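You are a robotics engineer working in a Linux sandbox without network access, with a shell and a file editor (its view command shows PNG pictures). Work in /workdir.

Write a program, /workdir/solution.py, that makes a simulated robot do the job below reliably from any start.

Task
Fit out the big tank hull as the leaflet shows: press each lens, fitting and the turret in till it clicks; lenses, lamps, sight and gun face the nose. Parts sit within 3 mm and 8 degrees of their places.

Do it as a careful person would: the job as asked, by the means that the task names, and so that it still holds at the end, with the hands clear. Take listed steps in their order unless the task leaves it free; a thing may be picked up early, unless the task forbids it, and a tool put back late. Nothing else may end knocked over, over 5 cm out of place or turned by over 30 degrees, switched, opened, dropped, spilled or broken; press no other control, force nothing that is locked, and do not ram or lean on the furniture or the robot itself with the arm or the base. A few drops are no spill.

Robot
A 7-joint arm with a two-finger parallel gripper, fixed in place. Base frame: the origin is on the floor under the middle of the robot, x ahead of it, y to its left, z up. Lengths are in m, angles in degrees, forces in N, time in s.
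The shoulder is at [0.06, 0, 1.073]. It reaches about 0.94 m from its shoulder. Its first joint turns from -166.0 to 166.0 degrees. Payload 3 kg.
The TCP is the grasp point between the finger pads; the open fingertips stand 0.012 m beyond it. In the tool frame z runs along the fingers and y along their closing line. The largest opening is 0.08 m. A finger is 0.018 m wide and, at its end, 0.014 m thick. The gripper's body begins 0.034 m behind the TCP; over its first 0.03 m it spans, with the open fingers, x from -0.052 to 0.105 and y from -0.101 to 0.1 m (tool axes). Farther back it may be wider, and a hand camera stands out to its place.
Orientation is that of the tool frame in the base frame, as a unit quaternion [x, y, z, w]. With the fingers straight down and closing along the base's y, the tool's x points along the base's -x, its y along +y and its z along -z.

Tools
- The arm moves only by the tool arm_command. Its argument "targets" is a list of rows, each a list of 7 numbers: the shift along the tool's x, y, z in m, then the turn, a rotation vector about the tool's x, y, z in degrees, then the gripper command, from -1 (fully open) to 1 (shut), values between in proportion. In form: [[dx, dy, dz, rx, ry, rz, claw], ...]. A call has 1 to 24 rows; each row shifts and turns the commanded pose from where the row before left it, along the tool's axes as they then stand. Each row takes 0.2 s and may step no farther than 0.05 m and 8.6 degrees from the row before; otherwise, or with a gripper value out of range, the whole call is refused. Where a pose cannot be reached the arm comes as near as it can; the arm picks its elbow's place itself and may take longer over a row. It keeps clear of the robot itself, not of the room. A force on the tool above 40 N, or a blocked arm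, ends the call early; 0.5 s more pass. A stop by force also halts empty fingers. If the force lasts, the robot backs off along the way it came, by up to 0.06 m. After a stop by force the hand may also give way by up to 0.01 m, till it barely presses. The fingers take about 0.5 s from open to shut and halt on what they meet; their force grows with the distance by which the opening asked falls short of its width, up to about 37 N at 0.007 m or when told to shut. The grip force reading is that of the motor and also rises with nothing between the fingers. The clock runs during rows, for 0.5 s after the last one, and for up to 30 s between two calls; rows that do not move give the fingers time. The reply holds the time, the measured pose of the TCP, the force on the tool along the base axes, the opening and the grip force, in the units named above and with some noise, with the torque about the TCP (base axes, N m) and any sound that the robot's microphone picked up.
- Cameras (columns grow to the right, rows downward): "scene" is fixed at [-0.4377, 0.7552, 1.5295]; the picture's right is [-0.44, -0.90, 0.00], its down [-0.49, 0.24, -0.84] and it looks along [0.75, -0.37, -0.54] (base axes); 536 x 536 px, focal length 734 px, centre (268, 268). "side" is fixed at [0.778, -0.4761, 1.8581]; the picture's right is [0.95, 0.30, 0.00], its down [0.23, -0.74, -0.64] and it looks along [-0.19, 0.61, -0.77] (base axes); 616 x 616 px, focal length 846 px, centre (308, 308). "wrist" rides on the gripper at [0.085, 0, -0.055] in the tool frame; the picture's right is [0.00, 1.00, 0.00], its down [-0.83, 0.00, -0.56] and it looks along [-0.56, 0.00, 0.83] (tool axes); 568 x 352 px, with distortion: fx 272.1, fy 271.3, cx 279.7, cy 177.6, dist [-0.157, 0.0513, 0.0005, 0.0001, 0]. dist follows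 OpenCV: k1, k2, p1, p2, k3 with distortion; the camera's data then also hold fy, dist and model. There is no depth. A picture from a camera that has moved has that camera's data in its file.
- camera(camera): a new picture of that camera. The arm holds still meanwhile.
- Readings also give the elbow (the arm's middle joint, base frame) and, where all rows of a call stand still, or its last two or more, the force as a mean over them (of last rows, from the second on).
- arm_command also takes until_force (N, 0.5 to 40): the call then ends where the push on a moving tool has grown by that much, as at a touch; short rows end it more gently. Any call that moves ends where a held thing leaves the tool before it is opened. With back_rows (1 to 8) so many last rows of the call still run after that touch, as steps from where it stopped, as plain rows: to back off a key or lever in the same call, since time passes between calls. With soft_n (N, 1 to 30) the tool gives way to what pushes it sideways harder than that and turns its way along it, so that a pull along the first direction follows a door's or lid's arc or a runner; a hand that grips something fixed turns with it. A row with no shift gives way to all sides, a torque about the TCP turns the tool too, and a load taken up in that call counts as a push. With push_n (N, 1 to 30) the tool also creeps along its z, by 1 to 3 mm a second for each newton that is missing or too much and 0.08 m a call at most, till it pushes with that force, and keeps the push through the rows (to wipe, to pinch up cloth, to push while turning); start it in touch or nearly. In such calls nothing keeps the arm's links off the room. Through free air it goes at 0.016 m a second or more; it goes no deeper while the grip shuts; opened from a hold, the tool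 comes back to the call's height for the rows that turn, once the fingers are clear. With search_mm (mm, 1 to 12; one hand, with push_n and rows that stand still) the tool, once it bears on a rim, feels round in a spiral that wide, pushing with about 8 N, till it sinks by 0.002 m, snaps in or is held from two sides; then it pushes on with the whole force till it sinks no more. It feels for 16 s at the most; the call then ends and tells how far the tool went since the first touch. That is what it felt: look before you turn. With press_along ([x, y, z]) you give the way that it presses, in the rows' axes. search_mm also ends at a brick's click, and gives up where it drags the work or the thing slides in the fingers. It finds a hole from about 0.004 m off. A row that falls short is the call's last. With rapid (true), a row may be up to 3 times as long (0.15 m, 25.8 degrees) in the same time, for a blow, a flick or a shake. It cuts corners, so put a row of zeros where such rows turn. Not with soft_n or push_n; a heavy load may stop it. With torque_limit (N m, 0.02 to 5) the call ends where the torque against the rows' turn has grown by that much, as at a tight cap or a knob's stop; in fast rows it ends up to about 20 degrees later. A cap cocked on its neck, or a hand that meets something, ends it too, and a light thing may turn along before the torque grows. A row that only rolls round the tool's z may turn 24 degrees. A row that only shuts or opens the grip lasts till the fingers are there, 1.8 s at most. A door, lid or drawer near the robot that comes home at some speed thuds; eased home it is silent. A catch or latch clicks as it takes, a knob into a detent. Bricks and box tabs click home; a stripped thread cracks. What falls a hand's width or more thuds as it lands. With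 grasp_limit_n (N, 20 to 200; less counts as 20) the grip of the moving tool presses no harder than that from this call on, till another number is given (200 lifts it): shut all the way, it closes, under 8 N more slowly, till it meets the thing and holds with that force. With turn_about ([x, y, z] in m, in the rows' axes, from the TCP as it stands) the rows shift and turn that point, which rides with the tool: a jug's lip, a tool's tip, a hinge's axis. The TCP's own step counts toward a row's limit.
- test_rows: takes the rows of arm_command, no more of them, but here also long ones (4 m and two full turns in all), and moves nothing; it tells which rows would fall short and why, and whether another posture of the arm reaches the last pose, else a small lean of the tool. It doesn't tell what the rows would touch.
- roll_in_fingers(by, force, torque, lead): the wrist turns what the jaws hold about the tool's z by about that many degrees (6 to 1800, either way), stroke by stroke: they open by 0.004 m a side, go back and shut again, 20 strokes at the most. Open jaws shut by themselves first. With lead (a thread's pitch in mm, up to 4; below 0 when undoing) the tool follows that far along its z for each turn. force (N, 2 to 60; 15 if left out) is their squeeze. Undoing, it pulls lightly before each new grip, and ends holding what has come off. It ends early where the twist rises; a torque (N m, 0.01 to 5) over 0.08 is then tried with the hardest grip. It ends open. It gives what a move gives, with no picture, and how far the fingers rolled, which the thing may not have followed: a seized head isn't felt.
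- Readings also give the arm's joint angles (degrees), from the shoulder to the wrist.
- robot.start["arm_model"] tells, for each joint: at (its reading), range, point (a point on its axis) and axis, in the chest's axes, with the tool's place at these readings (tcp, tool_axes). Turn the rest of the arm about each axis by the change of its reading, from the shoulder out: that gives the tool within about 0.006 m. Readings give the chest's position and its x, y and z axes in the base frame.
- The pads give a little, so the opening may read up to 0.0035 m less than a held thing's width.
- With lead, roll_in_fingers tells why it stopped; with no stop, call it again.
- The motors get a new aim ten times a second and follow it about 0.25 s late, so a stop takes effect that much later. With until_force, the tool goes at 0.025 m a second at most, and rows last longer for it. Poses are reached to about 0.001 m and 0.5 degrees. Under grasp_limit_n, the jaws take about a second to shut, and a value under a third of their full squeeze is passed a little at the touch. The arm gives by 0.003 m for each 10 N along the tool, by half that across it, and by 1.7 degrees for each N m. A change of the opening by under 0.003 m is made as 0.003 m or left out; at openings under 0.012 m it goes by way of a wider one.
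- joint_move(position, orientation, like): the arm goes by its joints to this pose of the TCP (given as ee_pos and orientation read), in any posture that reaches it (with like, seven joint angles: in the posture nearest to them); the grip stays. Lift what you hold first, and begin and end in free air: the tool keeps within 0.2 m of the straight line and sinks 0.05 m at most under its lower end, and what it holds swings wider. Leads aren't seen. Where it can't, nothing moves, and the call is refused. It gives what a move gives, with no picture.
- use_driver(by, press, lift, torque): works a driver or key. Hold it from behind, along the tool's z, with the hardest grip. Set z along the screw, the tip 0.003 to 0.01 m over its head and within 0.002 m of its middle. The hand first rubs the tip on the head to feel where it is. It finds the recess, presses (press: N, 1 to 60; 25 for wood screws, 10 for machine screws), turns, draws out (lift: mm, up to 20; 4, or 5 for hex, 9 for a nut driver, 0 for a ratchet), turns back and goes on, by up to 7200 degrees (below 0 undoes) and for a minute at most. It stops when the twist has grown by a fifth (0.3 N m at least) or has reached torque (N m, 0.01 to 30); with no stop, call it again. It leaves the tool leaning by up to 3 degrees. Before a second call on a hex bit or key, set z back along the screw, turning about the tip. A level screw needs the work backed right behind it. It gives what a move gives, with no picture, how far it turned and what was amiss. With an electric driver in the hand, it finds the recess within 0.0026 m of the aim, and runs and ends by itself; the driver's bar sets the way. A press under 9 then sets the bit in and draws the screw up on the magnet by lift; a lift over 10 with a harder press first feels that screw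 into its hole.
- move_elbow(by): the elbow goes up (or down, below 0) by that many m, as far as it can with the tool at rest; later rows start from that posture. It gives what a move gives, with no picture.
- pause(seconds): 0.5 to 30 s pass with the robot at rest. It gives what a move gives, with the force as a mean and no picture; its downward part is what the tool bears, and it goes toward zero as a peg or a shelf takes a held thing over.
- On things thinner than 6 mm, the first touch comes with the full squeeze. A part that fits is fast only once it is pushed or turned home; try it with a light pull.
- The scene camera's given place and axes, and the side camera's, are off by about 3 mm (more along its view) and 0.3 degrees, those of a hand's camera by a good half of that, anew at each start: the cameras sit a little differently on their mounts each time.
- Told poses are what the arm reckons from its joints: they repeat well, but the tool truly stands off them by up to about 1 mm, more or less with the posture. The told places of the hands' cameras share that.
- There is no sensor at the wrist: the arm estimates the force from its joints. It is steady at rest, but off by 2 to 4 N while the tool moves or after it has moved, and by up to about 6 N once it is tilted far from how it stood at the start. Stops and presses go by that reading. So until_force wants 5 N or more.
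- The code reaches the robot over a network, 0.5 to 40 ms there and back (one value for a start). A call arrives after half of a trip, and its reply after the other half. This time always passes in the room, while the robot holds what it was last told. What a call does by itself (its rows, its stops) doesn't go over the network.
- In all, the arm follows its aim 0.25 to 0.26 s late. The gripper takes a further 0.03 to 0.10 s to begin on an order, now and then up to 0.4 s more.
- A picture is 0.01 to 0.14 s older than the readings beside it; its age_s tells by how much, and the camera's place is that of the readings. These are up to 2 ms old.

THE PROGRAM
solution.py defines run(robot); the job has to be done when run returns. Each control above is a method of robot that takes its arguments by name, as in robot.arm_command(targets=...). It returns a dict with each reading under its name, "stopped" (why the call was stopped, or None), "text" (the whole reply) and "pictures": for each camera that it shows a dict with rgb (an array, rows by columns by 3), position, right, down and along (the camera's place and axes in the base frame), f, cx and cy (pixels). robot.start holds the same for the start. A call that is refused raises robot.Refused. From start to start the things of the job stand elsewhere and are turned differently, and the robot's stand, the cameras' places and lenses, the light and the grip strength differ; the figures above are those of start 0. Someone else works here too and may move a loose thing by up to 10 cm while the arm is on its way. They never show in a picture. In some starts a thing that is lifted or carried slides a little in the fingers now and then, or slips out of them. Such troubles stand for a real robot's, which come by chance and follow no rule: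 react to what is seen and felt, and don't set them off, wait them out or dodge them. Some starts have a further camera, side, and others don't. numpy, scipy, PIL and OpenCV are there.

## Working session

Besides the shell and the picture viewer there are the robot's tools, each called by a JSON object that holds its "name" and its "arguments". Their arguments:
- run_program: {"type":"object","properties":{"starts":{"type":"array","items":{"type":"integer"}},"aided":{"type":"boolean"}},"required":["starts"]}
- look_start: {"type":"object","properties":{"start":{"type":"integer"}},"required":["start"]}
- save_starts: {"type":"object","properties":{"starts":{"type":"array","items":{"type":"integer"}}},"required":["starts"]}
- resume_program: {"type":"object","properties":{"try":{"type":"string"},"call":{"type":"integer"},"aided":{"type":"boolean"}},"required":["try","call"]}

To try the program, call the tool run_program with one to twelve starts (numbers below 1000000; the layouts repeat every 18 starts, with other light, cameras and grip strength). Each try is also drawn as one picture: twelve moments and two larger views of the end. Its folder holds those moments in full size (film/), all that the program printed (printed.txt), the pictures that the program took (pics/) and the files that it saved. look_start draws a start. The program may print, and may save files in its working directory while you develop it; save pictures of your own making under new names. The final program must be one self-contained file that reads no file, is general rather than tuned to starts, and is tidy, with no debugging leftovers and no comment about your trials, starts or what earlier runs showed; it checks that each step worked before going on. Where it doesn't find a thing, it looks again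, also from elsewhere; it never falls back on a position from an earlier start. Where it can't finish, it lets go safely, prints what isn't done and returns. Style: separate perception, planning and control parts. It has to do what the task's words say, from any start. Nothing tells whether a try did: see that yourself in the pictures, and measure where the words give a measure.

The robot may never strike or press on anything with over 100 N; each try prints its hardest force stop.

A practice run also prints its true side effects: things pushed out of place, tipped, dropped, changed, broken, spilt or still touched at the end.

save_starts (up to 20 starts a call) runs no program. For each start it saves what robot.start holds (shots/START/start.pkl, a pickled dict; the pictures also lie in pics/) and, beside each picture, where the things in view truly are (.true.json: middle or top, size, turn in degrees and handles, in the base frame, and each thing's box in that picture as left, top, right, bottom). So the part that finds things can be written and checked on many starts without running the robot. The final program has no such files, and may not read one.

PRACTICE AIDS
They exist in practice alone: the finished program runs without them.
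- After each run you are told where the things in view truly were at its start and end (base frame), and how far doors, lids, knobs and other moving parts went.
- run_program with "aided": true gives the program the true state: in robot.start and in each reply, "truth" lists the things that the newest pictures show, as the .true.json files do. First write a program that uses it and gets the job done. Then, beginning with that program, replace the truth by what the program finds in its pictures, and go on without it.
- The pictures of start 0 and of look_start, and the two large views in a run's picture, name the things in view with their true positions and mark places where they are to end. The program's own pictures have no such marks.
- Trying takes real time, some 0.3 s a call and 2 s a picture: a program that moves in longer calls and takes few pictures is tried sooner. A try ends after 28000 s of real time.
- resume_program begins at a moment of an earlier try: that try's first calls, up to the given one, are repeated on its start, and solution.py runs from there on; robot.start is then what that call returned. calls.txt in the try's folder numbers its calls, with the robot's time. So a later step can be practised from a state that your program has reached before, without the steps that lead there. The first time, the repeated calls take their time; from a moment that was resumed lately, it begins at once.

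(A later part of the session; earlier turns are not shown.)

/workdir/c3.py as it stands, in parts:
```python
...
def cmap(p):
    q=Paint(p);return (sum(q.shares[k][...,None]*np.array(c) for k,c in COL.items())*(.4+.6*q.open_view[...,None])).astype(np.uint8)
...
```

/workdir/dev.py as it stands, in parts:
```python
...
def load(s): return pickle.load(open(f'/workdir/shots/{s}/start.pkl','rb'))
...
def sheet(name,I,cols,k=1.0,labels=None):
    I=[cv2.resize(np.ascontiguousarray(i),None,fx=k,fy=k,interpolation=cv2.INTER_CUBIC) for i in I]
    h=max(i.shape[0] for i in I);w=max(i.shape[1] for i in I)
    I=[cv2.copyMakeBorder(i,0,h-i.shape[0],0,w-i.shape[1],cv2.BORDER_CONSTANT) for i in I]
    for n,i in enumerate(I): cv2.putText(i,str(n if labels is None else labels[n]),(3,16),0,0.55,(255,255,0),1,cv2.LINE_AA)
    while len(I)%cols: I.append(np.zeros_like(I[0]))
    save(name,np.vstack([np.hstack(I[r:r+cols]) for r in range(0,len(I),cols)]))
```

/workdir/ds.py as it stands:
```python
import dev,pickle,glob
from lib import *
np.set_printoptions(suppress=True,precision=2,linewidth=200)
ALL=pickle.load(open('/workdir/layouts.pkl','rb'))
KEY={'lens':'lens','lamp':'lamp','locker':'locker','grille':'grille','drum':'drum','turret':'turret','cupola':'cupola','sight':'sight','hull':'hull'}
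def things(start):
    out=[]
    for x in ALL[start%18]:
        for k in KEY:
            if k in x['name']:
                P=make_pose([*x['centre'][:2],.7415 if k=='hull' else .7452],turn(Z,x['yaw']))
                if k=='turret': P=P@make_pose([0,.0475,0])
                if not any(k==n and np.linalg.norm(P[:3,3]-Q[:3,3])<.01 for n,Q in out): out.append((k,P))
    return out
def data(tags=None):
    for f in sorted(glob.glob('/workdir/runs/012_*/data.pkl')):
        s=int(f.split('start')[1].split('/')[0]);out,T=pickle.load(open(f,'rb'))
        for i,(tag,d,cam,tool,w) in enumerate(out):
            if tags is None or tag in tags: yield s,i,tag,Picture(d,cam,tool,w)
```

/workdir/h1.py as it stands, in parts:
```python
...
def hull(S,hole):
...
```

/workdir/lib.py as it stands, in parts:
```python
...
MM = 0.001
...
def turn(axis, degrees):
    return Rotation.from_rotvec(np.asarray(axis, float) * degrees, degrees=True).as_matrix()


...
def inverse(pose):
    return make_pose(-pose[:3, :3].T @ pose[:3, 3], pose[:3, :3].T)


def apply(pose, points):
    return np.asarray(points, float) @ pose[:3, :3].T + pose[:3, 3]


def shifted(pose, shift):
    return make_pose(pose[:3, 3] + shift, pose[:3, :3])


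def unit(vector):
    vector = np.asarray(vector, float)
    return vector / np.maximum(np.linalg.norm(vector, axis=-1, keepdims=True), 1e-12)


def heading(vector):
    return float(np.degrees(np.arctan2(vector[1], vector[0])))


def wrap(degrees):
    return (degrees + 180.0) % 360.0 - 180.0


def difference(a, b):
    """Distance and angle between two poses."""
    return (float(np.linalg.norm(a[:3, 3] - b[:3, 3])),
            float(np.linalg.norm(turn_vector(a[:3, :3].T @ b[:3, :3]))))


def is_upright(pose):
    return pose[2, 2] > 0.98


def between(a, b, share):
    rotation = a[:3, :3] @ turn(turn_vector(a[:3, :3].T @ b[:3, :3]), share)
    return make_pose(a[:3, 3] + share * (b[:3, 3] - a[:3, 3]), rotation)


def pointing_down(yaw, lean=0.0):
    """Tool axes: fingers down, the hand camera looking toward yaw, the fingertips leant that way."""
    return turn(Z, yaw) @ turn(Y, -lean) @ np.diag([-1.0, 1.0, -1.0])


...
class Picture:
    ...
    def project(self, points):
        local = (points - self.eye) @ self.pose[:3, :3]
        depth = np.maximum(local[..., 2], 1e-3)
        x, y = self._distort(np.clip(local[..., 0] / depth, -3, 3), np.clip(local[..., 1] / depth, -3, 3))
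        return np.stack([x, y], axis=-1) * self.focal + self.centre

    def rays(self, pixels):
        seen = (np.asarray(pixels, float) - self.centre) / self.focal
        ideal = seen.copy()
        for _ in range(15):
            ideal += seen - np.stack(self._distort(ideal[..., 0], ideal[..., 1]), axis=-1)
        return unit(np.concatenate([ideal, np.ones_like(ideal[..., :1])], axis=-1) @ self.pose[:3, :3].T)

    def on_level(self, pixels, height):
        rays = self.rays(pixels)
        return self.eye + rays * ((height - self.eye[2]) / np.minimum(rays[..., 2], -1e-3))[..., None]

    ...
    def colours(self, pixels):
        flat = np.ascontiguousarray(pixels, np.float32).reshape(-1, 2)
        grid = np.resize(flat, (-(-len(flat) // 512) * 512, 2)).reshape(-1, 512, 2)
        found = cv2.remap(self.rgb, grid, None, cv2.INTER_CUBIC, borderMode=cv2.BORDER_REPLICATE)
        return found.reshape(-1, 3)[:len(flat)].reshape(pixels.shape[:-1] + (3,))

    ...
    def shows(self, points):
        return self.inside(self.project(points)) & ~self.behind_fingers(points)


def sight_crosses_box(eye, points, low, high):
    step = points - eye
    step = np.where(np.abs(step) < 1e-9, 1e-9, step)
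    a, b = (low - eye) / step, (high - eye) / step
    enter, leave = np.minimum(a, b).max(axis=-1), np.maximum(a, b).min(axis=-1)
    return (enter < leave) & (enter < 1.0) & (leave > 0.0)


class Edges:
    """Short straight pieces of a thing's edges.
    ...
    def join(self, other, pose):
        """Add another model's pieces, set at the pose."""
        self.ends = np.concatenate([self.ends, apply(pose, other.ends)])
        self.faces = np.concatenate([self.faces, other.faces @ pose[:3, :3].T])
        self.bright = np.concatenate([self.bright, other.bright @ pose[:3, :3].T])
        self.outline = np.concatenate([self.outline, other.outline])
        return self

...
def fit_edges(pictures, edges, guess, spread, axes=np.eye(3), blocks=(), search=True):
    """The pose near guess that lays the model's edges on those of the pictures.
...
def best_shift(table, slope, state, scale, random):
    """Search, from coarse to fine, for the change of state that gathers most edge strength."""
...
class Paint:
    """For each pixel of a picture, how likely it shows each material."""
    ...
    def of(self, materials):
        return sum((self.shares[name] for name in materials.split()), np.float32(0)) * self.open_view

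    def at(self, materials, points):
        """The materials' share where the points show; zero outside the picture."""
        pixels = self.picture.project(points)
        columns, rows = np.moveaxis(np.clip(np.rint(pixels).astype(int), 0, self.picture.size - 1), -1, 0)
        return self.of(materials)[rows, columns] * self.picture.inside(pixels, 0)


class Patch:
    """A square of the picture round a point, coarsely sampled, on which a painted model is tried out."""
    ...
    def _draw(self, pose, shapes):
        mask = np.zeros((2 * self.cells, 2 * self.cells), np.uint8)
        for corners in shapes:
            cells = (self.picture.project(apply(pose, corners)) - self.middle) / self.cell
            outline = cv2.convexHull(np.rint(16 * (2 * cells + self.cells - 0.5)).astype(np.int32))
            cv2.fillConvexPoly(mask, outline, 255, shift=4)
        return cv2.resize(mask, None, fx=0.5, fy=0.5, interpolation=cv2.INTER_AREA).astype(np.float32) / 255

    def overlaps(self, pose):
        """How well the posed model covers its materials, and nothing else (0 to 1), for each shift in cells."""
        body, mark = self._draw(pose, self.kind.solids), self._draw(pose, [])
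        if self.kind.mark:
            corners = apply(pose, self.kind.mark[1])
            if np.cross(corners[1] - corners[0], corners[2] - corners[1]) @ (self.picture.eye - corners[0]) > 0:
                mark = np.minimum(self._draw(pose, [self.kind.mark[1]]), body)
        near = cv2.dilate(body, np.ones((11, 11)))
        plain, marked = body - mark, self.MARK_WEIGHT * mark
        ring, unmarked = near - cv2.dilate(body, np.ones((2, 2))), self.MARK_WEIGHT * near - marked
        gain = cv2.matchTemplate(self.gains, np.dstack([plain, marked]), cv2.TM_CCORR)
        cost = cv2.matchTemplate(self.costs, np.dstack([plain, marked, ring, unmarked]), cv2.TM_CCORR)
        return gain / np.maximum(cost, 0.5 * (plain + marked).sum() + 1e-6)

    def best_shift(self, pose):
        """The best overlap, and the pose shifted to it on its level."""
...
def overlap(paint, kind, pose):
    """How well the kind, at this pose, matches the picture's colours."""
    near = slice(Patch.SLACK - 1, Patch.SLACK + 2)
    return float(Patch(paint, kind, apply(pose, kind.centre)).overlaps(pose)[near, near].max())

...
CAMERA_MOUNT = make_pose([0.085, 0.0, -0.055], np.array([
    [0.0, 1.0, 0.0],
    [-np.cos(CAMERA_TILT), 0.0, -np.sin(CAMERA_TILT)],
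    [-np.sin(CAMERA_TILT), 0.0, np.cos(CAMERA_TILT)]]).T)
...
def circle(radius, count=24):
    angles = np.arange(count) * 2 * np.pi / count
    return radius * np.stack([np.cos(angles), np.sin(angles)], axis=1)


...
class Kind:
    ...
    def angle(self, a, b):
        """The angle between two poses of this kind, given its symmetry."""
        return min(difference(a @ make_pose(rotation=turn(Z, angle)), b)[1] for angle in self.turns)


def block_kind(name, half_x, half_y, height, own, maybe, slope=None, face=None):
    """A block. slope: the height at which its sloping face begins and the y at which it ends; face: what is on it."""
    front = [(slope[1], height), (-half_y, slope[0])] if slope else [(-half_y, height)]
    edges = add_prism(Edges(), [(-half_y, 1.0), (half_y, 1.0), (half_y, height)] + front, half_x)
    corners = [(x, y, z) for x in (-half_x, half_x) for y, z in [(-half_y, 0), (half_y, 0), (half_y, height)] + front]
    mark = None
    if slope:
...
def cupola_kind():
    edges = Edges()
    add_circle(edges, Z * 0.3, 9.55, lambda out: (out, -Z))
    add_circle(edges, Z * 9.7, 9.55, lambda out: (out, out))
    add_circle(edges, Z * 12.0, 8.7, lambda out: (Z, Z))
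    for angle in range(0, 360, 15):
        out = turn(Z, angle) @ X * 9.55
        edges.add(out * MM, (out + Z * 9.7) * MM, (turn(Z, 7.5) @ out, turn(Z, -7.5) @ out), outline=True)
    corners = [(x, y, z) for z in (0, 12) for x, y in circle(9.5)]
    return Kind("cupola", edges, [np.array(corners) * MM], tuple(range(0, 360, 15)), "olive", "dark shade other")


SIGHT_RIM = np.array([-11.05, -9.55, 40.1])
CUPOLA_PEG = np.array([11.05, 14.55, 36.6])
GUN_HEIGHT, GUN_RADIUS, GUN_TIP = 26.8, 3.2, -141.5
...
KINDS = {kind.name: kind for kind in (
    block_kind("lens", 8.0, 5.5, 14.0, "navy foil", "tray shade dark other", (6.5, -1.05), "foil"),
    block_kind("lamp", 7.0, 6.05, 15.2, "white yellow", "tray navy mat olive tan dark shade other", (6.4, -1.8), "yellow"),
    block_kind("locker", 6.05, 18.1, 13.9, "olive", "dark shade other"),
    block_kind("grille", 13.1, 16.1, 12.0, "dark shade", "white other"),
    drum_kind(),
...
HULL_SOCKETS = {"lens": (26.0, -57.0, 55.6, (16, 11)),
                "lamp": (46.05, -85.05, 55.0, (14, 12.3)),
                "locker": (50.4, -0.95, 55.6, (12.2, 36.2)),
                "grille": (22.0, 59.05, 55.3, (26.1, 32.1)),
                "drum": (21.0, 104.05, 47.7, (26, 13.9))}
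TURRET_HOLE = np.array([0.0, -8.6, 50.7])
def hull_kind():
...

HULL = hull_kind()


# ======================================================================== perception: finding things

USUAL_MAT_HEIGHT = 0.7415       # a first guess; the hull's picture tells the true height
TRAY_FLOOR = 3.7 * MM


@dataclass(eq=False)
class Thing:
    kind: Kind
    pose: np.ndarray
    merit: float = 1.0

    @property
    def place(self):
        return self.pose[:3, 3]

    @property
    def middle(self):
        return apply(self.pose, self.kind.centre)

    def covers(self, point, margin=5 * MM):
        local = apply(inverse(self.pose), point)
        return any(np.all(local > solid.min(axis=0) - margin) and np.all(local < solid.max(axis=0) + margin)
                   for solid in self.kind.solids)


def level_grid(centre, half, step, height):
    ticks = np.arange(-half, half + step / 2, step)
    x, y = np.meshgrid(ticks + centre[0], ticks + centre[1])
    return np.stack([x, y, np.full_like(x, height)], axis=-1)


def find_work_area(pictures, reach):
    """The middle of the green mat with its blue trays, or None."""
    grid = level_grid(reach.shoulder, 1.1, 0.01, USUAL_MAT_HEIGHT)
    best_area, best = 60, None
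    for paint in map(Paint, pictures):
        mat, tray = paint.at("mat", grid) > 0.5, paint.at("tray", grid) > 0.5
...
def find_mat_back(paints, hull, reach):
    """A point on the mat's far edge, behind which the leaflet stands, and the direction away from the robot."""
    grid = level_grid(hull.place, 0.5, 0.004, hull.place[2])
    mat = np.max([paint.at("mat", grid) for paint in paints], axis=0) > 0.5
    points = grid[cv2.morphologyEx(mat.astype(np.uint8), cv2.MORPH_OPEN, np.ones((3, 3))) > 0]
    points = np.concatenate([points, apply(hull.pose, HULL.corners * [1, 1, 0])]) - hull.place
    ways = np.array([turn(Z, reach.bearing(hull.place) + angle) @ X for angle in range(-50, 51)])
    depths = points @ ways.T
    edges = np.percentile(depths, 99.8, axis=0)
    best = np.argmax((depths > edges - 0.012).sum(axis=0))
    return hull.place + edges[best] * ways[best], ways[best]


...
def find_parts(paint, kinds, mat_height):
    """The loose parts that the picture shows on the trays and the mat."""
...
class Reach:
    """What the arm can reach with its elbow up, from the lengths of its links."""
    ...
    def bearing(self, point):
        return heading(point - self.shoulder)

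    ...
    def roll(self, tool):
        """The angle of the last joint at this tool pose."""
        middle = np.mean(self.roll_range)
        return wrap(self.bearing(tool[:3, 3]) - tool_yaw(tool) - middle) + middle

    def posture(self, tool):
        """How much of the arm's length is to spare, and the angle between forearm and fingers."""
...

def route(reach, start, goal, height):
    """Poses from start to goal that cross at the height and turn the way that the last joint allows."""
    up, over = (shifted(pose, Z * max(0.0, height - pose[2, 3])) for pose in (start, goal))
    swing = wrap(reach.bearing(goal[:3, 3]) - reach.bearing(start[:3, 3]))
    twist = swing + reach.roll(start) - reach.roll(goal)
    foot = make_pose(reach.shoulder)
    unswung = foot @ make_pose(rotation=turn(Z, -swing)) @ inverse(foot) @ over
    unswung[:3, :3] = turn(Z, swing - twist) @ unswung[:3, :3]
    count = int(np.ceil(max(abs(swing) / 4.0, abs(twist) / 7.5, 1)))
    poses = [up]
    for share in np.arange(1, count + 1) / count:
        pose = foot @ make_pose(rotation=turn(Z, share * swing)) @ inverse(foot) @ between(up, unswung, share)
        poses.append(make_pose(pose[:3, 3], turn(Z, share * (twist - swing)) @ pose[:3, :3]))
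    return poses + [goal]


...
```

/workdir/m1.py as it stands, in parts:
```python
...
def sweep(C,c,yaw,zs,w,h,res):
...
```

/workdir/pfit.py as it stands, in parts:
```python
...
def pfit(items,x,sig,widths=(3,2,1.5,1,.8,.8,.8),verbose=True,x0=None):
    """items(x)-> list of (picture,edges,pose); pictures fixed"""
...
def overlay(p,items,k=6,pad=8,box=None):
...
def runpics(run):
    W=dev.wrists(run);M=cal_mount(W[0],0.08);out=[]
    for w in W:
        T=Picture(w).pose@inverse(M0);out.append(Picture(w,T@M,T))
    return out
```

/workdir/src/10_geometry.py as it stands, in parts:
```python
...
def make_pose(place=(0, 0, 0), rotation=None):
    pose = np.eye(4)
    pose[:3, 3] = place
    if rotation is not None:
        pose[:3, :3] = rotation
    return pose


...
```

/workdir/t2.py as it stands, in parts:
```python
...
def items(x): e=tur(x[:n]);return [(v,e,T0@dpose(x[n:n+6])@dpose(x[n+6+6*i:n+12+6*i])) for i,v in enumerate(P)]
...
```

```bash
cd /workdir && cat > t5.py <<'EOF'
from ds import *
import pfit,c3
I=[];L=[]
W=pfit.runpics('010');names=sorted(glob.glob('runs/010*/pics/*wrist.png'));idx={int(n.split('/')[-1][:3]):i for i,n in enumerate(names)}
def crop(p,f,r=36):
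    u=p.project(f.middle).round().astype(int);box=(max(u[0]-r,0),max(u[1]-r,0),u[0]+r,u[1]+r)
    a=pfit.overlay(p,[(f.kind.edges,f.pose)],k=3,box=box);b=cv2.resize(c3.cmap(p)[box[1]:box[3],box[0]:box[2]],None,fx=3,fy=3,interpolation=cv2.INTER_NEAREST)
    c=cv2.resize(p.rgb.astype(np.uint8)[box[1]:box[3],box[0]:box[2]],None,fx=3,fy=3,interpolation=cv2.INTER_CUBIC)
    I.append(np.hstack([a,b,c]));L.append('%s %.2f %.2f'%(f.kind.name,f.merit,overlap(Paint(p),f.kind,f.pose)))
p=W[idx[286]];p.opening=.039;crop(p,find_parts(Paint(p),[KINDS['cupola']],.7415)[0])
p=W[idx[360]];p.opening=.021;crop(p,Thing(KINDS['cupola'],make_pose([.513,.314,.819])))
for s,i,tag,p in data():
    if (s,i) in((28,3),(19,3)): crop(p,find_parts(Paint(p),[KINDS['cupola']],.7415)[0])
    if (s,i) in((19,7),(20,2),(22,2),(25,3)):
        T=things(s)
        for f in [f for f in find_parts(Paint(p),KINDS.values(),.7415) if all(np.linalg.norm(f.place-P[:3,3])>.012 for k,P in T) and not (s==19 and f.kind.name=='turret')][:2]: crop(p,f)
dev.sheet('a',I,2,1,L)
EOF
python t5.py
```

```text
(no output)
```

View /workdir/v/a.png

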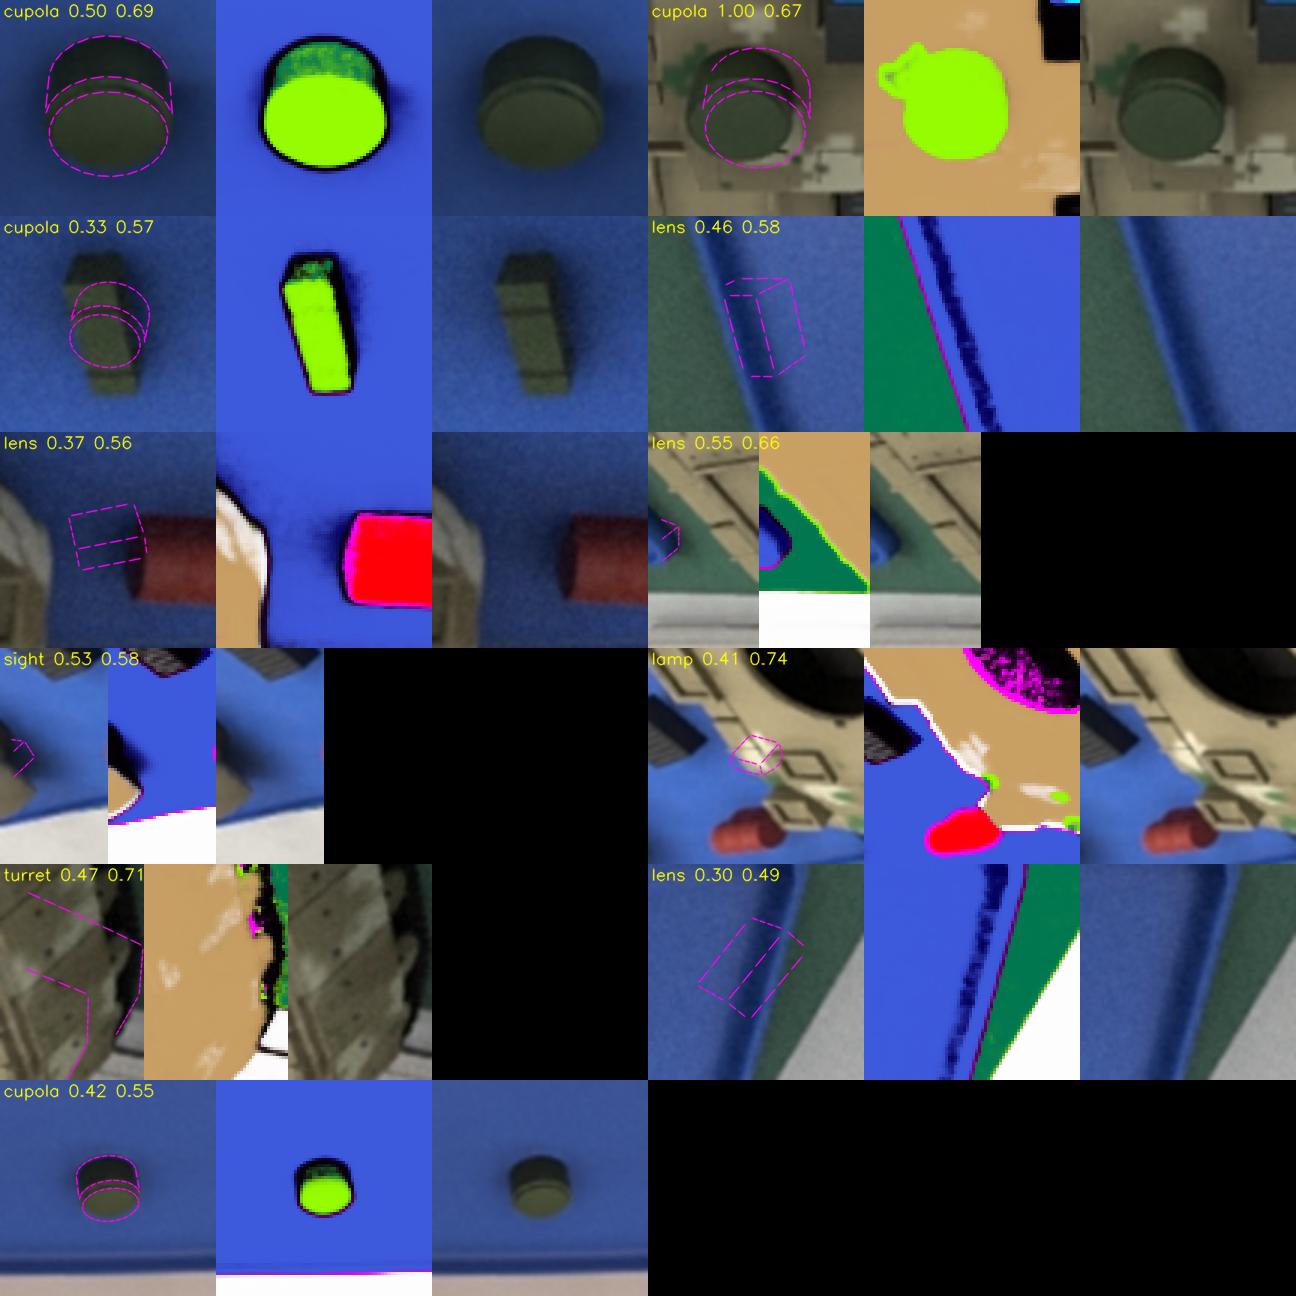

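```bash
cd /workdir && python - <<'EOF'
s=open('src/25_colours.py').read()
s=s.replace('''        if self.kind.mark:
            corners = apply(pose, self.kind.mark[1])
            if np.cross(corners[1] - corners[0], corners[2] - corners[1]) @ (self.picture.eye - corners[0]) > 0:
                mark = np.minimum(self._draw(pose, [self.kind.mark[1]]), body)
''','''        if self.kind.mark_facing(pose, self.picture.eye) > 0:
            mark = np.minimum(self._draw(pose, [self.kind.mark[1]]), body)
''').replace("np.ones((2, 2))","np.ones((3, 3))")
open('src/25_colours.py','w').write(s)

s=open('src/30_kit.py').read()
s=s.replace('"olive", "dark shade other"','"olive", "mat dark shade other"')
s=s.replace('''        return min(difference(a @ make_pose(rotation=turn(Z, angle)), b)[1] for angle in self.turns)
''','''        return min(difference(a @ make_pose(rotation=turn(Z, angle)), b)[1] for angle in self.turns)

    def mark_facing(self, pose, eye):
        """How squarely the mark faces the eye: 1 at best, 0 or less if it cannot be seen."""
        if not self.mark:
            return 0.0
        a, b, c = apply(pose, self.mark[1][:3])
        return float(unit(np.cross(b - a, c - b)) @ unit(eye - a))
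''')
s=s.replace('''HULL = hull_kind()
''','''HULL = hull_kind()
DECK_HEIGHT = 51 * MM


def hull_boxes():
    """Boxes (low, high) that enclose the bare hull."""
    boxes = [((-60, -122, 0), (60, 82, 51)), ((-42, 82, 0), (42, 125, 43)),
             ((-60, 82, 0), (-42, 118, 51)), ((42, 82, 0), (60, 118, 51))]
    for x, y, top, (width, length) in HULL_SOCKETS.values():
        for middle in (x, -x):
            boxes.append(((middle - width / 2 - 2.6, y - length / 2 - 2.6, 0),
                          (middle + width / 2 + 2.6, y + length / 2 + 2.6, top)))
    return [(np.array(low) * MM, np.array(high) * MM) for low, high in boxes]


@dataclass(eq=False)
class Slot:
    """A place for a part: its pose there in its carrier's frame, and how deep it goes in."""
    kind: Kind
    seat: np.ndarray
    depth: float
    carrier: "Slot" = None      # the turret's slot, or None for the hull itself
    filled: bool = False


def leaflet_slots():
    """All places, in the order of the leaflet's steps."""
    def slot(name, mouth, depth, carrier=None):
        return Slot(KINDS[name], make_pose((mouth - Z * depth) * MM), depth * MM, carrier)
    slots = [slot(name, np.array([side * x, y, top]), 3.0 if name == "drum" else 3.7)
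             for name, (x, y, top, _) in HULL_SOCKETS.items() for side in (1, -1)]
    turret = slot("turret", TURRET_HOLE, 9.7)
    return slots + [turret, slot("cupola", CUPOLA_PEG + 7 * Z, 7.0, turret), slot("sight", SIGHT_RIM, 3.7, turret)]


@dataclass(eq=False)
class Hold:
    """A way to pinch a part."""
    axis: np.ndarray        # the line along which the fingers close
    width: float
    aim: np.ndarray         # the tool's z passes through this point
    tip: float              # height of the fingers' lowest point over the part's foot
    rolls: bool = False     # the part is round between the fingers, so the hand may lean toward either finger
    presses: bool = True    # the part can be pressed home in this hold


def make_hold(axis, width, aim, tip, **options):
    return Hold(axis, width * MM, np.array(aim, float) * MM, tip * MM, **options)


HOLDS = {"lens": [make_hold(X, 16.0, (0, 0, 17), 4.7)],
         "lamp": [make_hold(X, 14.0, (0, 0, 17), 4.7)],
         "locker": [make_hold(X, 12.1, (0, 0, 17), 4.7), make_hold(Y, 36.2, (0, 0, 17), 4.7)],
         "grille": [make_hold(X, 26.2, (0, 0, 17), 4.7), make_hold(Y, 32.2, (0, 0, 17), 4.7)],
         "drum": [make_hold(X, 30.4, (0, 0, 16), 7.3), make_hold(Y, 16.9, (0, 0, 12.7), 7.0, rolls=True)],
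         "turret": [make_hold(X, 54.5, (0, 0, 38), 25.6),
                    make_hold(X, 2 * GUN_RADIUS, (0, -58, GUN_HEIGHT), 17.0, presses=False)],
         "cupola": [make_hold(turn(Z, angle) @ X, 19.0, (0, 0, 14), 2.0) for angle in (0, 45, 90, 135)],
         "sight": [make_hold(X, 14.1, (0, 0, 17), 4.7)]}
''')
open('src/30_kit.py','w').write(s)
EOF
cat > src/40_find.py <<'EOF'


# ======================================================================== perception: finding things

USUAL_MAT_HEIGHT = 0.7415       # a first guess; the fit of the hull tells the true height
TRAY_FLOOR = 3.7 * MM           # over the mat
SHARP_RANGE = 0.34              # small parts are told apart up to this distance from the hand camera
GOOD_MERIT = 0.4


@dataclass(eq=False)
class Thing:
    kind: Kind
    pose: np.ndarray
    merit: float = 1.0

    @property
    def place(self):
        return self.pose[:3, 3]

    @property
    def middle(self):
        return apply(self.pose, self.kind.centre)

    def boxes(self, margin=0.0):
        return [(self.pose, solid.min(axis=0) - margin, solid.max(axis=0) + margin) for solid in self.kind.solids]

    def covers(self, point, margin=5 * MM):
        return gap(point[None], self.boxes()) < margin


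def gap(points, boxes):
    """The least distance from the points to the boxes (pose, low, high); below zero inside one."""
    least = np.inf
    for pose, low, high in boxes:
        beyond = np.abs(apply(inverse(pose), points) - (low + high) / 2) - (high - low) / 2
        distances = np.linalg.norm(np.maximum(beyond, 0), axis=1) + np.minimum(beyond.max(axis=1), 0)
        least = min(least, distances.min())
    return least


def level_grid(centre, half, step, height):
    ticks = np.arange(-half, half + step / 2, step)
    x, y = np.meshgrid(ticks + centre[0], ticks + centre[1])
    return np.stack([x, y, np.full_like(x, height)], axis=-1)


def find_work_area(pictures, reach):
    """The middle of the green mat with its blue trays, or None."""
    grid = level_grid(reach.shoulder, 1.1, 0.01, USUAL_MAT_HEIGHT)
    best_area, best = 60, None
    for paint in map(Paint, pictures):
        mat, tray = paint.at("mat", grid) > 0.5, paint.at("tray", grid) > 0.5
        count, labels = cv2.connectedComponents(cv2.dilate((mat | tray).astype(np.uint8), np.ones((5, 5))))
        for label in range(1, count):
            region = labels == label
            area, middle = min((mat & region).sum(), (tray & region).sum()), grid[region].mean(axis=0)
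            if area > best_area and 0.3 < reach.radius(middle) < 0.95:
                best_area, best = area, middle
    return best


class Floor:
    """A map of the mat and the trays round the hull. The leaflet stands behind the mat's far edge."""

    STEP = 4 * MM

    def __init__(self, paints, hull, bearing):
        self.level = float(hull.place[2])
        self.grid = level_grid(hull.place, 0.52, self.STEP, self.level)
        mat, tray = (cv2.morphologyEx((np.max([paint.at(name, self.grid) for paint in paints], axis=0) > 0.5)
                                      .astype(np.uint8), cv2.MORPH_OPEN, np.ones((3, 3))) for name in ("mat", "tray"))
        _, regions = cv2.connectedComponents(cv2.dilate(mat | tray, np.ones((7, 7))))
        near_hull = np.linalg.norm(self.grid - hull.place, axis=-1) < 0.2
        work = regions == np.bincount(regions[near_hull & (mat > 0)], minlength=1).argmax()
        mat, tray = mat * work, tray * work
        self._find_back(np.concatenate([self.grid[mat > 0], apply(hull.pose, HULL.corners * [1, 1, 0])]), bearing)

        count, labels, stats, _ = cv2.connectedComponentsWithStats(tray)
        trays = [self._filled(labels == label) for label in range(1, count)
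                 if stats[label, cv2.CC_STAT_AREA] * self.STEP ** 2 > 0.012]
        self.trays = [self.grid[shape > 0].mean(axis=0) for shape in trays]
        any_tray = np.max(trays + [np.zeros_like(tray)], axis=0)
        rim = cv2.getStructuringElement(cv2.MORPH_ELLIPSE, (11, 11))
        self.mat = self._filled(mat > 0)
        self.heights = np.full(mat.shape, np.nan)
        self.heights[cv2.erode(self.mat, rim) > cv2.dilate(any_tray, rim)] = self.level
        self.heights[cv2.erode(any_tray, rim) > 0] = self.level + TRAY_FLOOR

    @staticmethod
    def _filled(mask):
        shape = np.zeros(mask.shape, np.uint8)
        if mask.any():
            cv2.fillConvexPoly(shape, cv2.convexHull(np.argwhere(mask)[:, ::-1].astype(np.int32)), 1)
        return shape

    def _find_back(self, points, bearing):
        ways = np.array([turn(Z, bearing + angle) @ X for angle in range(-50, 51)])
        depths = points @ ways.T
        edges = np.percentile(depths, 99.8, axis=0)
        best = np.argmax((depths > edges - 0.012).sum(axis=0))
        self.outward, self.back = ways[best], edges[best]

    def flat_height(self, points):
        """The height of the floor under the points if all lie over one flat stretch of it, else None."""
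        columns, rows = np.rint((points - self.grid[0, 0])[:, :2] / self.STEP).astype(int).clip(0, len(self.grid) - 1).T
        heights = self.heights[rows, columns]
        return float(heights[0]) if np.all(heights == heights[0]) else None

    def past_back(self, points):
        """How far the points reach into the room behind the mat, where the leaflet leans back."""
        return float(np.max(points @ self.outward - self.back - 0.33 * (points[:, 2] - self.level)))


def blobs(paint, kind, height):
    """Pixels in the middle of patches of the kind's materials that have a fitting size."""
    picture = paint.picture
    mask = cv2.morphologyEx((paint.of(kind.own) > 0.5).astype(np.uint8), cv2.MORPH_CLOSE, np.ones((3, 3)))
    _, _, stats, middles = cv2.connectedComponentsWithStats(mask)
    for area, middle in zip(stats[1:, cv2.CC_STAT_AREA], middles[1:]):
        if area >= 8 and picture.rays(middle)[2] < -0.3:
            point = picture.on_level(middle, height + kind.centre[2])
            scale = picture.focal[0] / np.linalg.norm(point - picture.eye)
            if 0.08 < area / (scale ** 2 * np.prod(np.sort(kind.size)[1:])) < 3.0:
                yield middle


def search_outline(paint, kind, pixel, height, rests):
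    """A few unlike poses, best first, that lay the kind's outline on the patch at this pixel."""
    tried = []
    for rest in rests:
        point = paint.picture.on_level(pixel, height + apply(rest, kind.centre)[2])
        patch = Patch(paint, kind, point)
        for yaw in range(0, 360 // len(kind.turns) if is_upright(rest) else 360, 10):
            pose = make_pose(rotation=turn(Z, yaw)) @ rest
            tried.append(patch.best_shift(shifted(pose, point - apply(pose, kind.centre))))
    tried.sort(key=lambda entry: -entry[0])
    poses = []
    for score, pose in tried:
        if score > max(0.4, 0.8 * tried[0][0]) and all(kind.angle(pose, other) > 25 for other in poses):
            poses.append(pose)
    return poses[:4]


def polish_outline(paint, kind, pose):
    pivot = make_pose(apply(pose, kind.centre))
    patch = Patch(paint, kind, pivot[:3, 3])
    return max((patch.best_shift(pivot @ make_pose(rotation=turn(Z, angle)) @ inverse(pivot) @ pose)
                for angle in (-6, -3, 0, 3, 6)), key=lambda entry: entry[0])[1]


def settle(paint, kind, guess, shift, twist):
    """The part that rests near guess, fitted by its edges and judged by its edges and colours."""
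    if len(kind.turns) > 2 and is_upright(guess):
        twist = 0.0
    fit = fit_edges([paint.picture], kind.edges, guess, [shift, shift, 0.2 * MM, 0, 0, twist])
    return Thing(kind, fit.pose, fit.support * overlap(paint, kind, fit.pose) * min(1.0, fit.pieces / 12))


def floor_height(paint, kind, pixel, level):
    """The height of the tray or mat that surrounds the patch at this pixel, or None."""
    around = paint.picture.on_level(pixel, level + kind.centre[2])
    around = around + np.pad(circle(0.6 * np.linalg.norm(kind.size) + 3 * MM), ((0, 0), (0, 1)))
    tray, mat = paint.at("tray", around).mean(), paint.at("mat", around).mean()
    if tray + mat < 0.3:
        return None
    return level + (TRAY_FLOOR if tray > 0.6 * mat else 0.0)


def in_plain_view(picture, part, others):
    """Whether the picture shows the whole of the part, near enough and not behind the other things."""
    corners = apply(part.pose, part.kind.solids[0])
    hidden = ~picture.shows(corners)
    for pose, low, high in (box for other in others for box in other.boxes(-MM)):
        hidden |= sight_crosses_box(apply(inverse(pose), picture.eye), apply(inverse(pose), corners), low, high)
    return hidden.mean() < 0.15 and np.linalg.norm(part.middle - picture.eye) < SHARP_RANGE + part.kind.radius


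def find_parts(paint, kinds, level, tank):
    """The loose parts that the picture shows on the trays and the mat; tank lists the hull and what is on it."""
    picture, found = paint.picture, []
    for kind in kinds:
        for pixel in blobs(paint, kind, level):
            height = floor_height(paint, kind, pixel, level)
            rough = Thing(kind, make_pose(picture.on_level(pixel, level + kind.centre[2]) - kind.centre))
            if height is None or not in_plain_view(picture, rough, tank):
                continue
            for pose in search_outline(paint, kind, pixel, height, [np.eye(4)]):
                part = settle(paint, kind, polish_outline(paint, kind, pose), 1.5 * kind.grain, 4.0)
                if kind.mark and kind.mark_facing(part.pose, picture.eye) < 0.15:
                    part.merit *= 0.7
                found.append(part)
    kept = []
    for part in sorted(found, key=lambda part: -part.merit - 2 * part.kind.radius):
        if part.merit > GOOD_MERIT and not any(other.covers(part.middle) for other in kept):
            kept.append(part)
    return kept


def fit_tank(picture, guess, fitted, shift, twist, hiding=()):
    """Fit the hull, with the parts that are on it (fitted, in its frame), near guess."""
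    edges = Edges().join(HULL.edges, np.eye(4))
    for part in fitted:
        edges.join(part.kind.edges, part.pose)
    blocks = [box for part in fitted for box in Thing(part.kind, guess @ part.pose).boxes(-MM)]
    blocks += [box for thing in hiding for box in thing.boxes(MM)]
    upright = make_pose(guess[:3, 3], turn(Z, heading(guess[:3, 0])))
    return fit_edges([picture], edges, upright, [shift, shift, 0.5 * shift, 0.1, 0.1, twist], blocks=blocks)


def find_hull(paint, level, fitted, hiding=()):
    found = []
    for pixel in blobs(paint, HULL, level):
        if floor_height(paint, HULL, pixel, level) is None:
            continue
        for pose in search_outline(paint, HULL, pixel, level, [np.eye(4)])[:1]:
            for reverse in (0, 180):
                guess = pose @ make_pose(rotation=turn(Z, reverse))
                guess = polish_outline(paint, HULL, polish_outline(paint, HULL, guess))
                fit = fit_tank(paint.picture, guess, fitted, 4 * MM, 2.0, hiding)
                if fit.pieces > 150 and fit.support > 0.58:
                    found.append(Thing(HULL, fit.pose, fit.support))
    return max(found, key=lambda hull: hull.merit, default=None)


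class Bench:
    """What is known of the work: the hull, its slots, the floor and the loose parts."""

    def __init__(self):
        self.hull, self.floor, self.loose = None, None, []
        self.slots = leaflet_slots()

    def seat(self, slot):
        return (self.seat(slot.carrier) if slot.carrier else self.hull.pose) @ slot.seat

    def fitted(self):
        """The parts that are in, in the hull's frame."""
        return [Thing(slot.kind, (slot.carrier.seat if slot.carrier else np.eye(4)) @ slot.seat)
                for slot in self.slots if slot.filled]

    def tank(self):
        return [self.hull] + [Thing(part.kind, self.hull.pose @ part.pose) for part in self.fitted()]

    def obstacles(self, but=None):
        things = [thing for thing in self.tank()[1:] + self.loose if thing is not but]
        return [(self.hull.pose, *box) for box in hull_boxes()] + [box for thing in things for box in thing.boxes()]

    def top(self):
        return max(apply(thing.pose, thing.kind.corners)[:, 2].max() for thing in self.tank() + self.loose)

    def take_stock(self, paint):
        """Bring the list of loose parts up to date with a picture."""
        tank = self.tank()
        kinds = list(dict.fromkeys(slot.kind for slot in self.slots if not slot.filled))
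        seen = find_parts(paint, kinds, self.floor.level, tank)
        unseen = [part for part in self.loose if not in_plain_view(paint.picture, part, tank)
                  and not any(other.covers(part.middle) for other in seen)]
        self.loose = unseen + seen

    def follow_hull(self, picture, hiding=()):
        """Correct the hull's pose from a close picture; tells whether it was found near its last place."""
        for shift, twist in ((1.2 * MM, 0.6), (6 * MM, 3.0)):
            fit = fit_tank(picture, self.hull.pose, self.fitted(), shift, twist, hiding)
            log("hull", fit.support, fit.pieces, (fit.pose - self.hull.pose)[:3, 3] * 1e3)
            if fit.pieces >= 30 and fit.support > 0.6:
                self.hull = Thing(HULL, fit.pose, fit.support)
                return True
        return False
EOF
python - <<'EOF'
s=open('/workdir/src/50_plan.py').read()
s=s[:s.index('def route(')]+'''def sweep(reach, start, goal):
    """Poses between start and goal, on an arc round the shoulder, turning the way that the last joint allows."""
    swing = wrap(reach.bearing(goal[:3, 3]) - reach.bearing(start[:3, 3]))
    twist = swing + reach.roll(start) - reach.roll(goal)
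    foot = make_pose(reach.shoulder)

    def swung(pose, about_shoulder, about_itself):
        place = apply(foot @ make_pose(rotation=turn(Z, about_shoulder)) @ inverse(foot), pose[:3, 3])
        return make_pose(place, turn(Z, about_itself) @ pose[:3, :3])

    unswung = swung(goal, -swing, -twist)
    count = int(np.ceil(max(abs(twist) / 7.5, difference(start, goal)[0] / 0.04, 1)))
    return [swung(between(start, unswung, i / count), swing * i / count, twist * i / count) for i in range(1, count)]


def box_surface(x, y, z, step):
    """Points (m) on the faces of a box given in mm."""
    ticks = [np.linspace(a, b, max(2, int(abs(b - a) / step) + 2)) for a, b in (x, y, z)]
    points = np.stack(np.meshgrid(*ticks), axis=-1).reshape(-1, 3)
    return points[np.any((points == points.min(axis=0)) | (points == points.max(axis=0)), axis=1)] * MM


FINGER = np.concatenate([box_surface((-9, 9), (0, 14), (-6, 12), 4), box_surface((-10, 10), (0, 20), (-14, -6), 7),
                         box_surface((-11, 11), (0, 27), (-34, -14), 7)])
HAND = np.concatenate([box_surface((-45, 35), (-101, 101), (-35, -34), 8), box_surface((35, 105), (-25, 25), (-51, -50), 8),
                       box_surface((-52, 35), (-101, 101), (-100, -46), 40), box_surface((35, 105), (-25, 25), (-90, -50), 40),
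                       box_surface((-50, 50), (-50, 50), (-300, -100), 100)])


def finger_points(opening):
    one = FINGER + Y * opening / 2
    return np.concatenate([one, one * [1, -1, 1]])


@dataclass(eq=False)
class Transfer:
    """How a part is taken and where it is brought."""
    hold: Hold
    grasp: np.ndarray       # the tool's pose in the part's frame
    turn: np.ndarray        # which of its like poses the part takes at the goal
    taking: float           # the opening before the grasp
    leaving: float          # the opening after it
    cost: float


class Planner:
    LEANS = (0, 7, 14, 20, 26, -7, -14, -20, -26)
    SIDE_LEANS = (0, 4, 8, -4, -8)

    def __init__(self, reach, bench):
        self.reach, self.bench = reach, bench

    def past_back(self, tool):
        return self.bench.floor.past_back(apply(tool, HAND)) if self.bench.floor else -1.0

    def strain(self, tool):
        """A price for the pose: nearness to the arm's limits and to the leaflet. Infinite if out of reach."""
        spare, bend = self.reach.posture(tool)
        roll, (least, most) = self.reach.roll(tool), self.reach.roll_range
        roll_spare = min(roll - least, most - roll)
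        if spare < 6 * MM or bend < 0 or roll_spare < 12:
            return np.inf
        return (0.8 * max(0.0, 25 - spare / MM) + 0.4 * max(0.0, 28 - bend) + 0.2 * max(0.0, 35 - roll_spare)
                + 0.5 * max(0.0, self.past_back(tool) / MM + 5))

    def pulled_in(self, tool, past_back=0.0):
        """The pose, brought toward the robot till it is in easy reach and clear of the leaflet."""
        inward = unit((self.reach.shoulder - tool[:3, 3]) * [1, 1, 0])
        for _ in range(60):
            if self.reach.posture(tool)[0] > 8 * MM and self.past_back(tool) <= past_back:
                break
            tool = shifted(tool, 5 * MM * inward)
        return tool

    def route(self, start, goal, load=np.zeros((0, 3))):
        """Poses that lead up, across and down to the goal; load holds a carried part's corners in the tool frame."""
        points = np.concatenate([finger_points(0.04), HAND, load])
        hang = max(-(points @ pose[2, :3]).min() for pose in (start, goal))
        height = (self.bench.top() if self.bench.hull else USUAL_MAT_HEIGHT + 0.2) + hang + 0.012
        up, over = (shifted(pose, Z * max(0.0, height - pose[2, 3])) for pose in (start, goal))
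        allowed = max(0.0, self.past_back(up), self.past_back(over))
        return [up] + [self.pulled_in(pose, allowed) for pose in sweep(self.reach, up, over)] + [over, goal]

    def view(self, target, height, swivel=0.0):
        """A tool pose from which the hand camera, this high over the mat, looks at the target."""
        floor = self.bench.floor
        yaw = swivel + (heading(floor.outward) if floor else self.reach.bearing(target))
        eye = np.array([*target[:2], floor.level if floor else USUAL_MAT_HEIGHT]) + height * (Z - 0.42 * turn(Z, yaw) @ X)
        rotation = pointing_down(yaw)
        return self.pulled_in(make_pose(eye - rotation @ CAMERA_MOUNT[:3, 3], rotation), -0.01)

    def grasps(self, hold):
        """Tool poses in the part's frame, each with its lean."""
        for flip, lean in itertools.product((0, 180), self.SIDE_LEANS if hold.rolls else self.LEANS):
            yaw = heading(hold.axis) + 90 + flip
            rotation = pointing_down(yaw) @ turn(X, lean) if hold.rolls else pointing_down(yaw, lean)
            height = hold.tip - (finger_points(hold.width) @ rotation[2]).min()
            along = rotation[:, 2]
            yield make_pose(hold.aim + along * (height - hold.aim[2]) / along[2], rotation), abs(lean)

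    def free_opening(self, tool, width, plays, margin, obstacles):
        """The widest opening, with one of these plays a side, at which the hand keeps the margin; or None."""
        hand = apply(tool, HAND)
        if hand[:, 2].min() < self.bench.floor.level + 0.014 or gap(hand, obstacles) < 3 * MM:
            return None
        for opening in (min(width + 2 * play * MM, 0.08) for play in plays):
            if min(gap(apply(tool, finger_points(at)), obstacles) for at in (width, opening)) >= margin:
                return opening
        return None

    def transfer(self, part, goal, pressing=True):
        """The cheapest way to bring the part to the goal pose in one grasp, or None."""
        obstacles = self.bench.obstacles(but=part)
        turns = part.kind.turns if pressing else (0,)
        options = []
        for hold in (hold for hold in HOLDS[part.kind.name] if hold.presses or not pressing):
            for grasp, lean in self.grasps(hold):
                taking = 0.35 * lean + 4.0 * hold.rolls + self.strain(part.pose @ grasp)
                for turned in (make_pose(rotation=turn(Z, angle)) for angle in turns[::1 + len(turns) // 12]):
                    if np.isfinite(taking):
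                        twist = abs(self.reach.roll(goal @ turned @ grasp)) + abs(self.reach.roll(part.pose @ grasp))
                        options.append((taking + self.strain(goal @ turned @ grasp) + 0.02 * twist, hold, grasp, turned))
        for cost, hold, grasp, turned in sorted(options, key=lambda option: option[0])[:80]:
            if np.isfinite(cost):
                leaving = self.free_opening(goal @ turned @ grasp, hold.width, (3, 2, 1.2), 0.2 * MM, obstacles)
                taking = leaving and self.free_opening(part.pose @ grasp, hold.width, (8, 5, 3), 1.5 * MM, obstacles)
                if taking:
                    return Transfer(hold, grasp, turned, taking, leaving, cost)
        return None

    def free_places(self, part):
        """Poses of the part, turned as it is, on free flat floor in easy reach, the nearest first."""
        obstacles = self.bench.obstacles(but=part)
        points = np.concatenate([box_surface(*zip(low / MM, high / MM), 8) for _, low, high in part.boxes()])
        body = part.kind.solids[0]

        def price(place):
            radius = self.reach.radius(place)
            return np.linalg.norm(place - part.place) + 3 * max(0.0, radius - 0.77, 0.52 - radius)

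        for place in sorted(level_grid(part.place, 0.2, 0.01, part.place[2]).reshape(-1, 3), key=price):
            pose = make_pose(place, part.pose[:3, :3])
            height = self.bench.floor.flat_height(apply(pose, body[body[:, 2] < 5 * MM]))
            if height is not None:
                pose[2, 3] = height
                if gap(apply(pose, body), obstacles) > 0.022 and gap(apply(pose, points), obstacles) > 6 * MM:
                    yield pose

    def staging(self, part, goal):
        """A place to set the part down, from which it can be brought to the goal, and the way there; or None."""
        others = [thing for thing in self.bench.loose if thing is not part]
        for pose in itertools.islice(self.free_places(part), 0, 120, 8):
            first = self.transfer(part, pose, pressing=False)
            if first is None:
                continue
            moved = Thing(part.kind, pose)
            self.bench.loose, known = others + [moved], self.bench.loose
            second = self.transfer(moved, goal)
            self.bench.loose = known
            if second is not None:
                return pose, first
        return None
'''
open('/workdir/src/50_plan.py','w').write(s)
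EOF
cat > src/05_dev.py <<'EOF'
EOF
rm src/05_dev.py; cat > devlog.py <<'EOF'


def log(*a):
    def f(x):
        if isinstance(x,(float,np.floating)): return '%.3g'%x
        if isinstance(x,np.ndarray): return '['+' '.join('%.1f'%v if abs(x).max()>1.5 else '%.3f'%v for v in x.ravel())+']'
        return str(x)
    with open('log.txt','a') as o: o.write(' '.join(map(f,a))+'\n')
EOF
cat > build.sh <<'EOF'
#!/bin/bash
cd /workdir; cat src/*.py devlog.py > lib.py; cat lib.py "$@" > solution.py
EOF
./build.sh; cat > t6.py <<'EOF'
from ds import *
import time
class F:  # planning test on true layouts
    pass
D={s:p for s,i,tag,p in data(['survey'])}
for s,p in D.items():
    r=Reach(dev.load(s));b=Bench();T=things(s);b.hull=Thing(HULL,[P for k,P in T if k=='hull'][0])
    b.floor=Floor([Paint(x[3]) for x in data() if x[0]==s],b.hull,r.bearing(b.hull.place));b.loose=[Thing(KINDS[k],P) for k,P in T if k!='hull']
    pl=Planner(r,b);out=[];t=time.time()
    for k in dict.fromkeys(x.kind for x in b.slots):
        for part in sorted([x for x in b.loose if x.kind is k],key=lambda x:-r.radius(x.place)):
            slot=min([x for x in b.slots if x.kind is k and not x.filled],key=lambda x:np.linalg.norm(b.seat(x)[:3,3]-part.place))
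            tr=pl.transfer(part,b.seat(slot));txt=''
            if tr is None:
                st=pl.staging(part,b.seat(slot));txt='STAGE(%s)'%(st and '%.0f w%.0f c%.0f'%(np.linalg.norm(st[0][:3,3]-part.place)*1e3,st[1].hold.width*1e3,st[1].cost))
                if st: part.pose=st[0];tr=pl.transfer(part,b.seat(slot))
            if tr:
                G=b.seat(slot)@tr.turn@tr.grasp
                txt+='w%.0f l%.0f r%.0f>%.0f'%(tr.hold.width*1e3,np.degrees(np.arccos(-G[2,2])),r.roll(part.pose@tr.grasp),r.roll(G))+(' c%.0f'%tr.cost if tr.cost>6 else '')+(' WALL%.0f'%(pl.past_back(G)*1e3) if pl.past_back(G)>0 else '')
            if k.name in('drum','turret','grille') or not tr or tr.cost>6: out.append(k.name[:3]+' '+txt)
            slot.filled=True;b.loose.remove(part)
    print(s,len(b.floor.trays),'%.0fs'%(time.time()-t),' | '.join(out))
EOF
python t6.py
```

```text
18 2 0s gri w26 l0 r-29>-18 | gri w26 l0 r40>-14 | dru w30 l7 r-18>-17 | dru w17 l0 r-70>77 c7 | tur w54 l14 r-31>-18 c9
19 2 0s len w16 l0 r-32>-195 c9 | lam w14 l0 r-52>-196 c9 | gri w32 l0 r55>73 | gri w26 l0 r15>-13 | dru w17 l8 r67>-109 c11 | dru w17 l8 r-94>76 c18 | tur w54 l14 r-36>-194 c13 | sig w14 l0 r-41>-194 c9
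20 2 0s gri w26 l0 r-42>-28 | gri w26 l0 r11>-24 | dru w30 l14 r-30>-26 c6 | dru w17 l8 r-97>-113 c12 | tur w54 l26 r-42>-29 c21
21 2 0s gri w26 l0 r-48>-21 | gri w26 l0 r14>-17 | dru w30 l0 r-35>-20 | dru w17 l0 r84>74 c8 | tur w54 l14 r-48>-21 c8
22 2 1s len w16 l0 r-34>-189 c7 | lam w14 l0 r-53>-190 c8 | gri w32 l7 r-127>80 c7 | gri w26 l0 r22>-6 | dru STAGE(None) | dru w17 l0 r-87>84 c7 | tur STAGE(112 w6 c13)w54 l0 r-38>-187 c7 | sig w14 l0 r-42>-188 c7
23 2 1s gri w26 l7 r-32>-27 | gri w26 lnan r-5>-24 | dru STAGE(None) | dru w17 l8 r69>67 c22 WALL19 | tur STAGE(113 w6 c11)w54 lnan r-32>-28
24 2 0s gri w26 l0 r-35>-30 | gri w26 l0 r8>-27 | dru w30 l7 r-24>-28 | dru w17 l8 r80>65 c20 | tur w54 l14 r-37>-31 c6
25 2 1s gri w26 l14 r-30>-7 | gri w26 l0 r0>-4 | dru STAGE(None) | dru w17 l8 r-106>-94 c35 WALL33 | tur STAGE(120 w6 c12)w54 l0 r-30>-6
26 2 0s gri w26 l0 r-19>-6 | gri w26 l0 r40>-2 | dru w30 l0 r-9>-5 | dru w17 l0 r-72>-92 c7 | tur w54 l0 r-23>-4
27 2 2s len STAGE(None) | gri w26 l7 r-28>-29 | gri w26 lnan r8>-26 | dru STAGE(None) | dru w17 l8 r-99>-115 c15 | tur STAGE(108 w6 c8)w54 lnan r-30>-30
28 2 2s len STAGE(None) | len w16 l0 r-191>-28 c8 | lam STAGE(None) | gri w26 l0 r-36>-37 | gri w26 l0 r6>-34 | dru w30 l20 r-25>-39 c9 | dru w17 l8 r-101>54 c25 | tur STAGE(None) | sig STAGE(None)
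33 2 1s len w16 l0 r-27>-196 c9 | len w16 l0 r-23>-192 c8 | lam STAGE(None) | gri w32 l0 r59>71 | gri w26 l0 r-5>-15 | dru w17 l8 r70>69 c28 | dru w17 l0 r69>74 c7 | tur w54 l26 r-33>-195 c19 | sig w14 l0 r-37>-196 c9/workdir/t6.py:19: RuntimeWarning: invalid value encountered in arccos
  txt+='w%.0f l%.0f r%.0f>%.0f'%(tr.hold.width*1e3,np.degrees(np.arccos(-G[2,2])),r.roll(part.pose@tr.grasp),r.roll(G))+(' c%.0f'%tr.cost if tr.cost>6 else '')+(' WALL%.0f'%(pl.past_back(G)*1e3) if pl.past_back(G)>0 else '')
```

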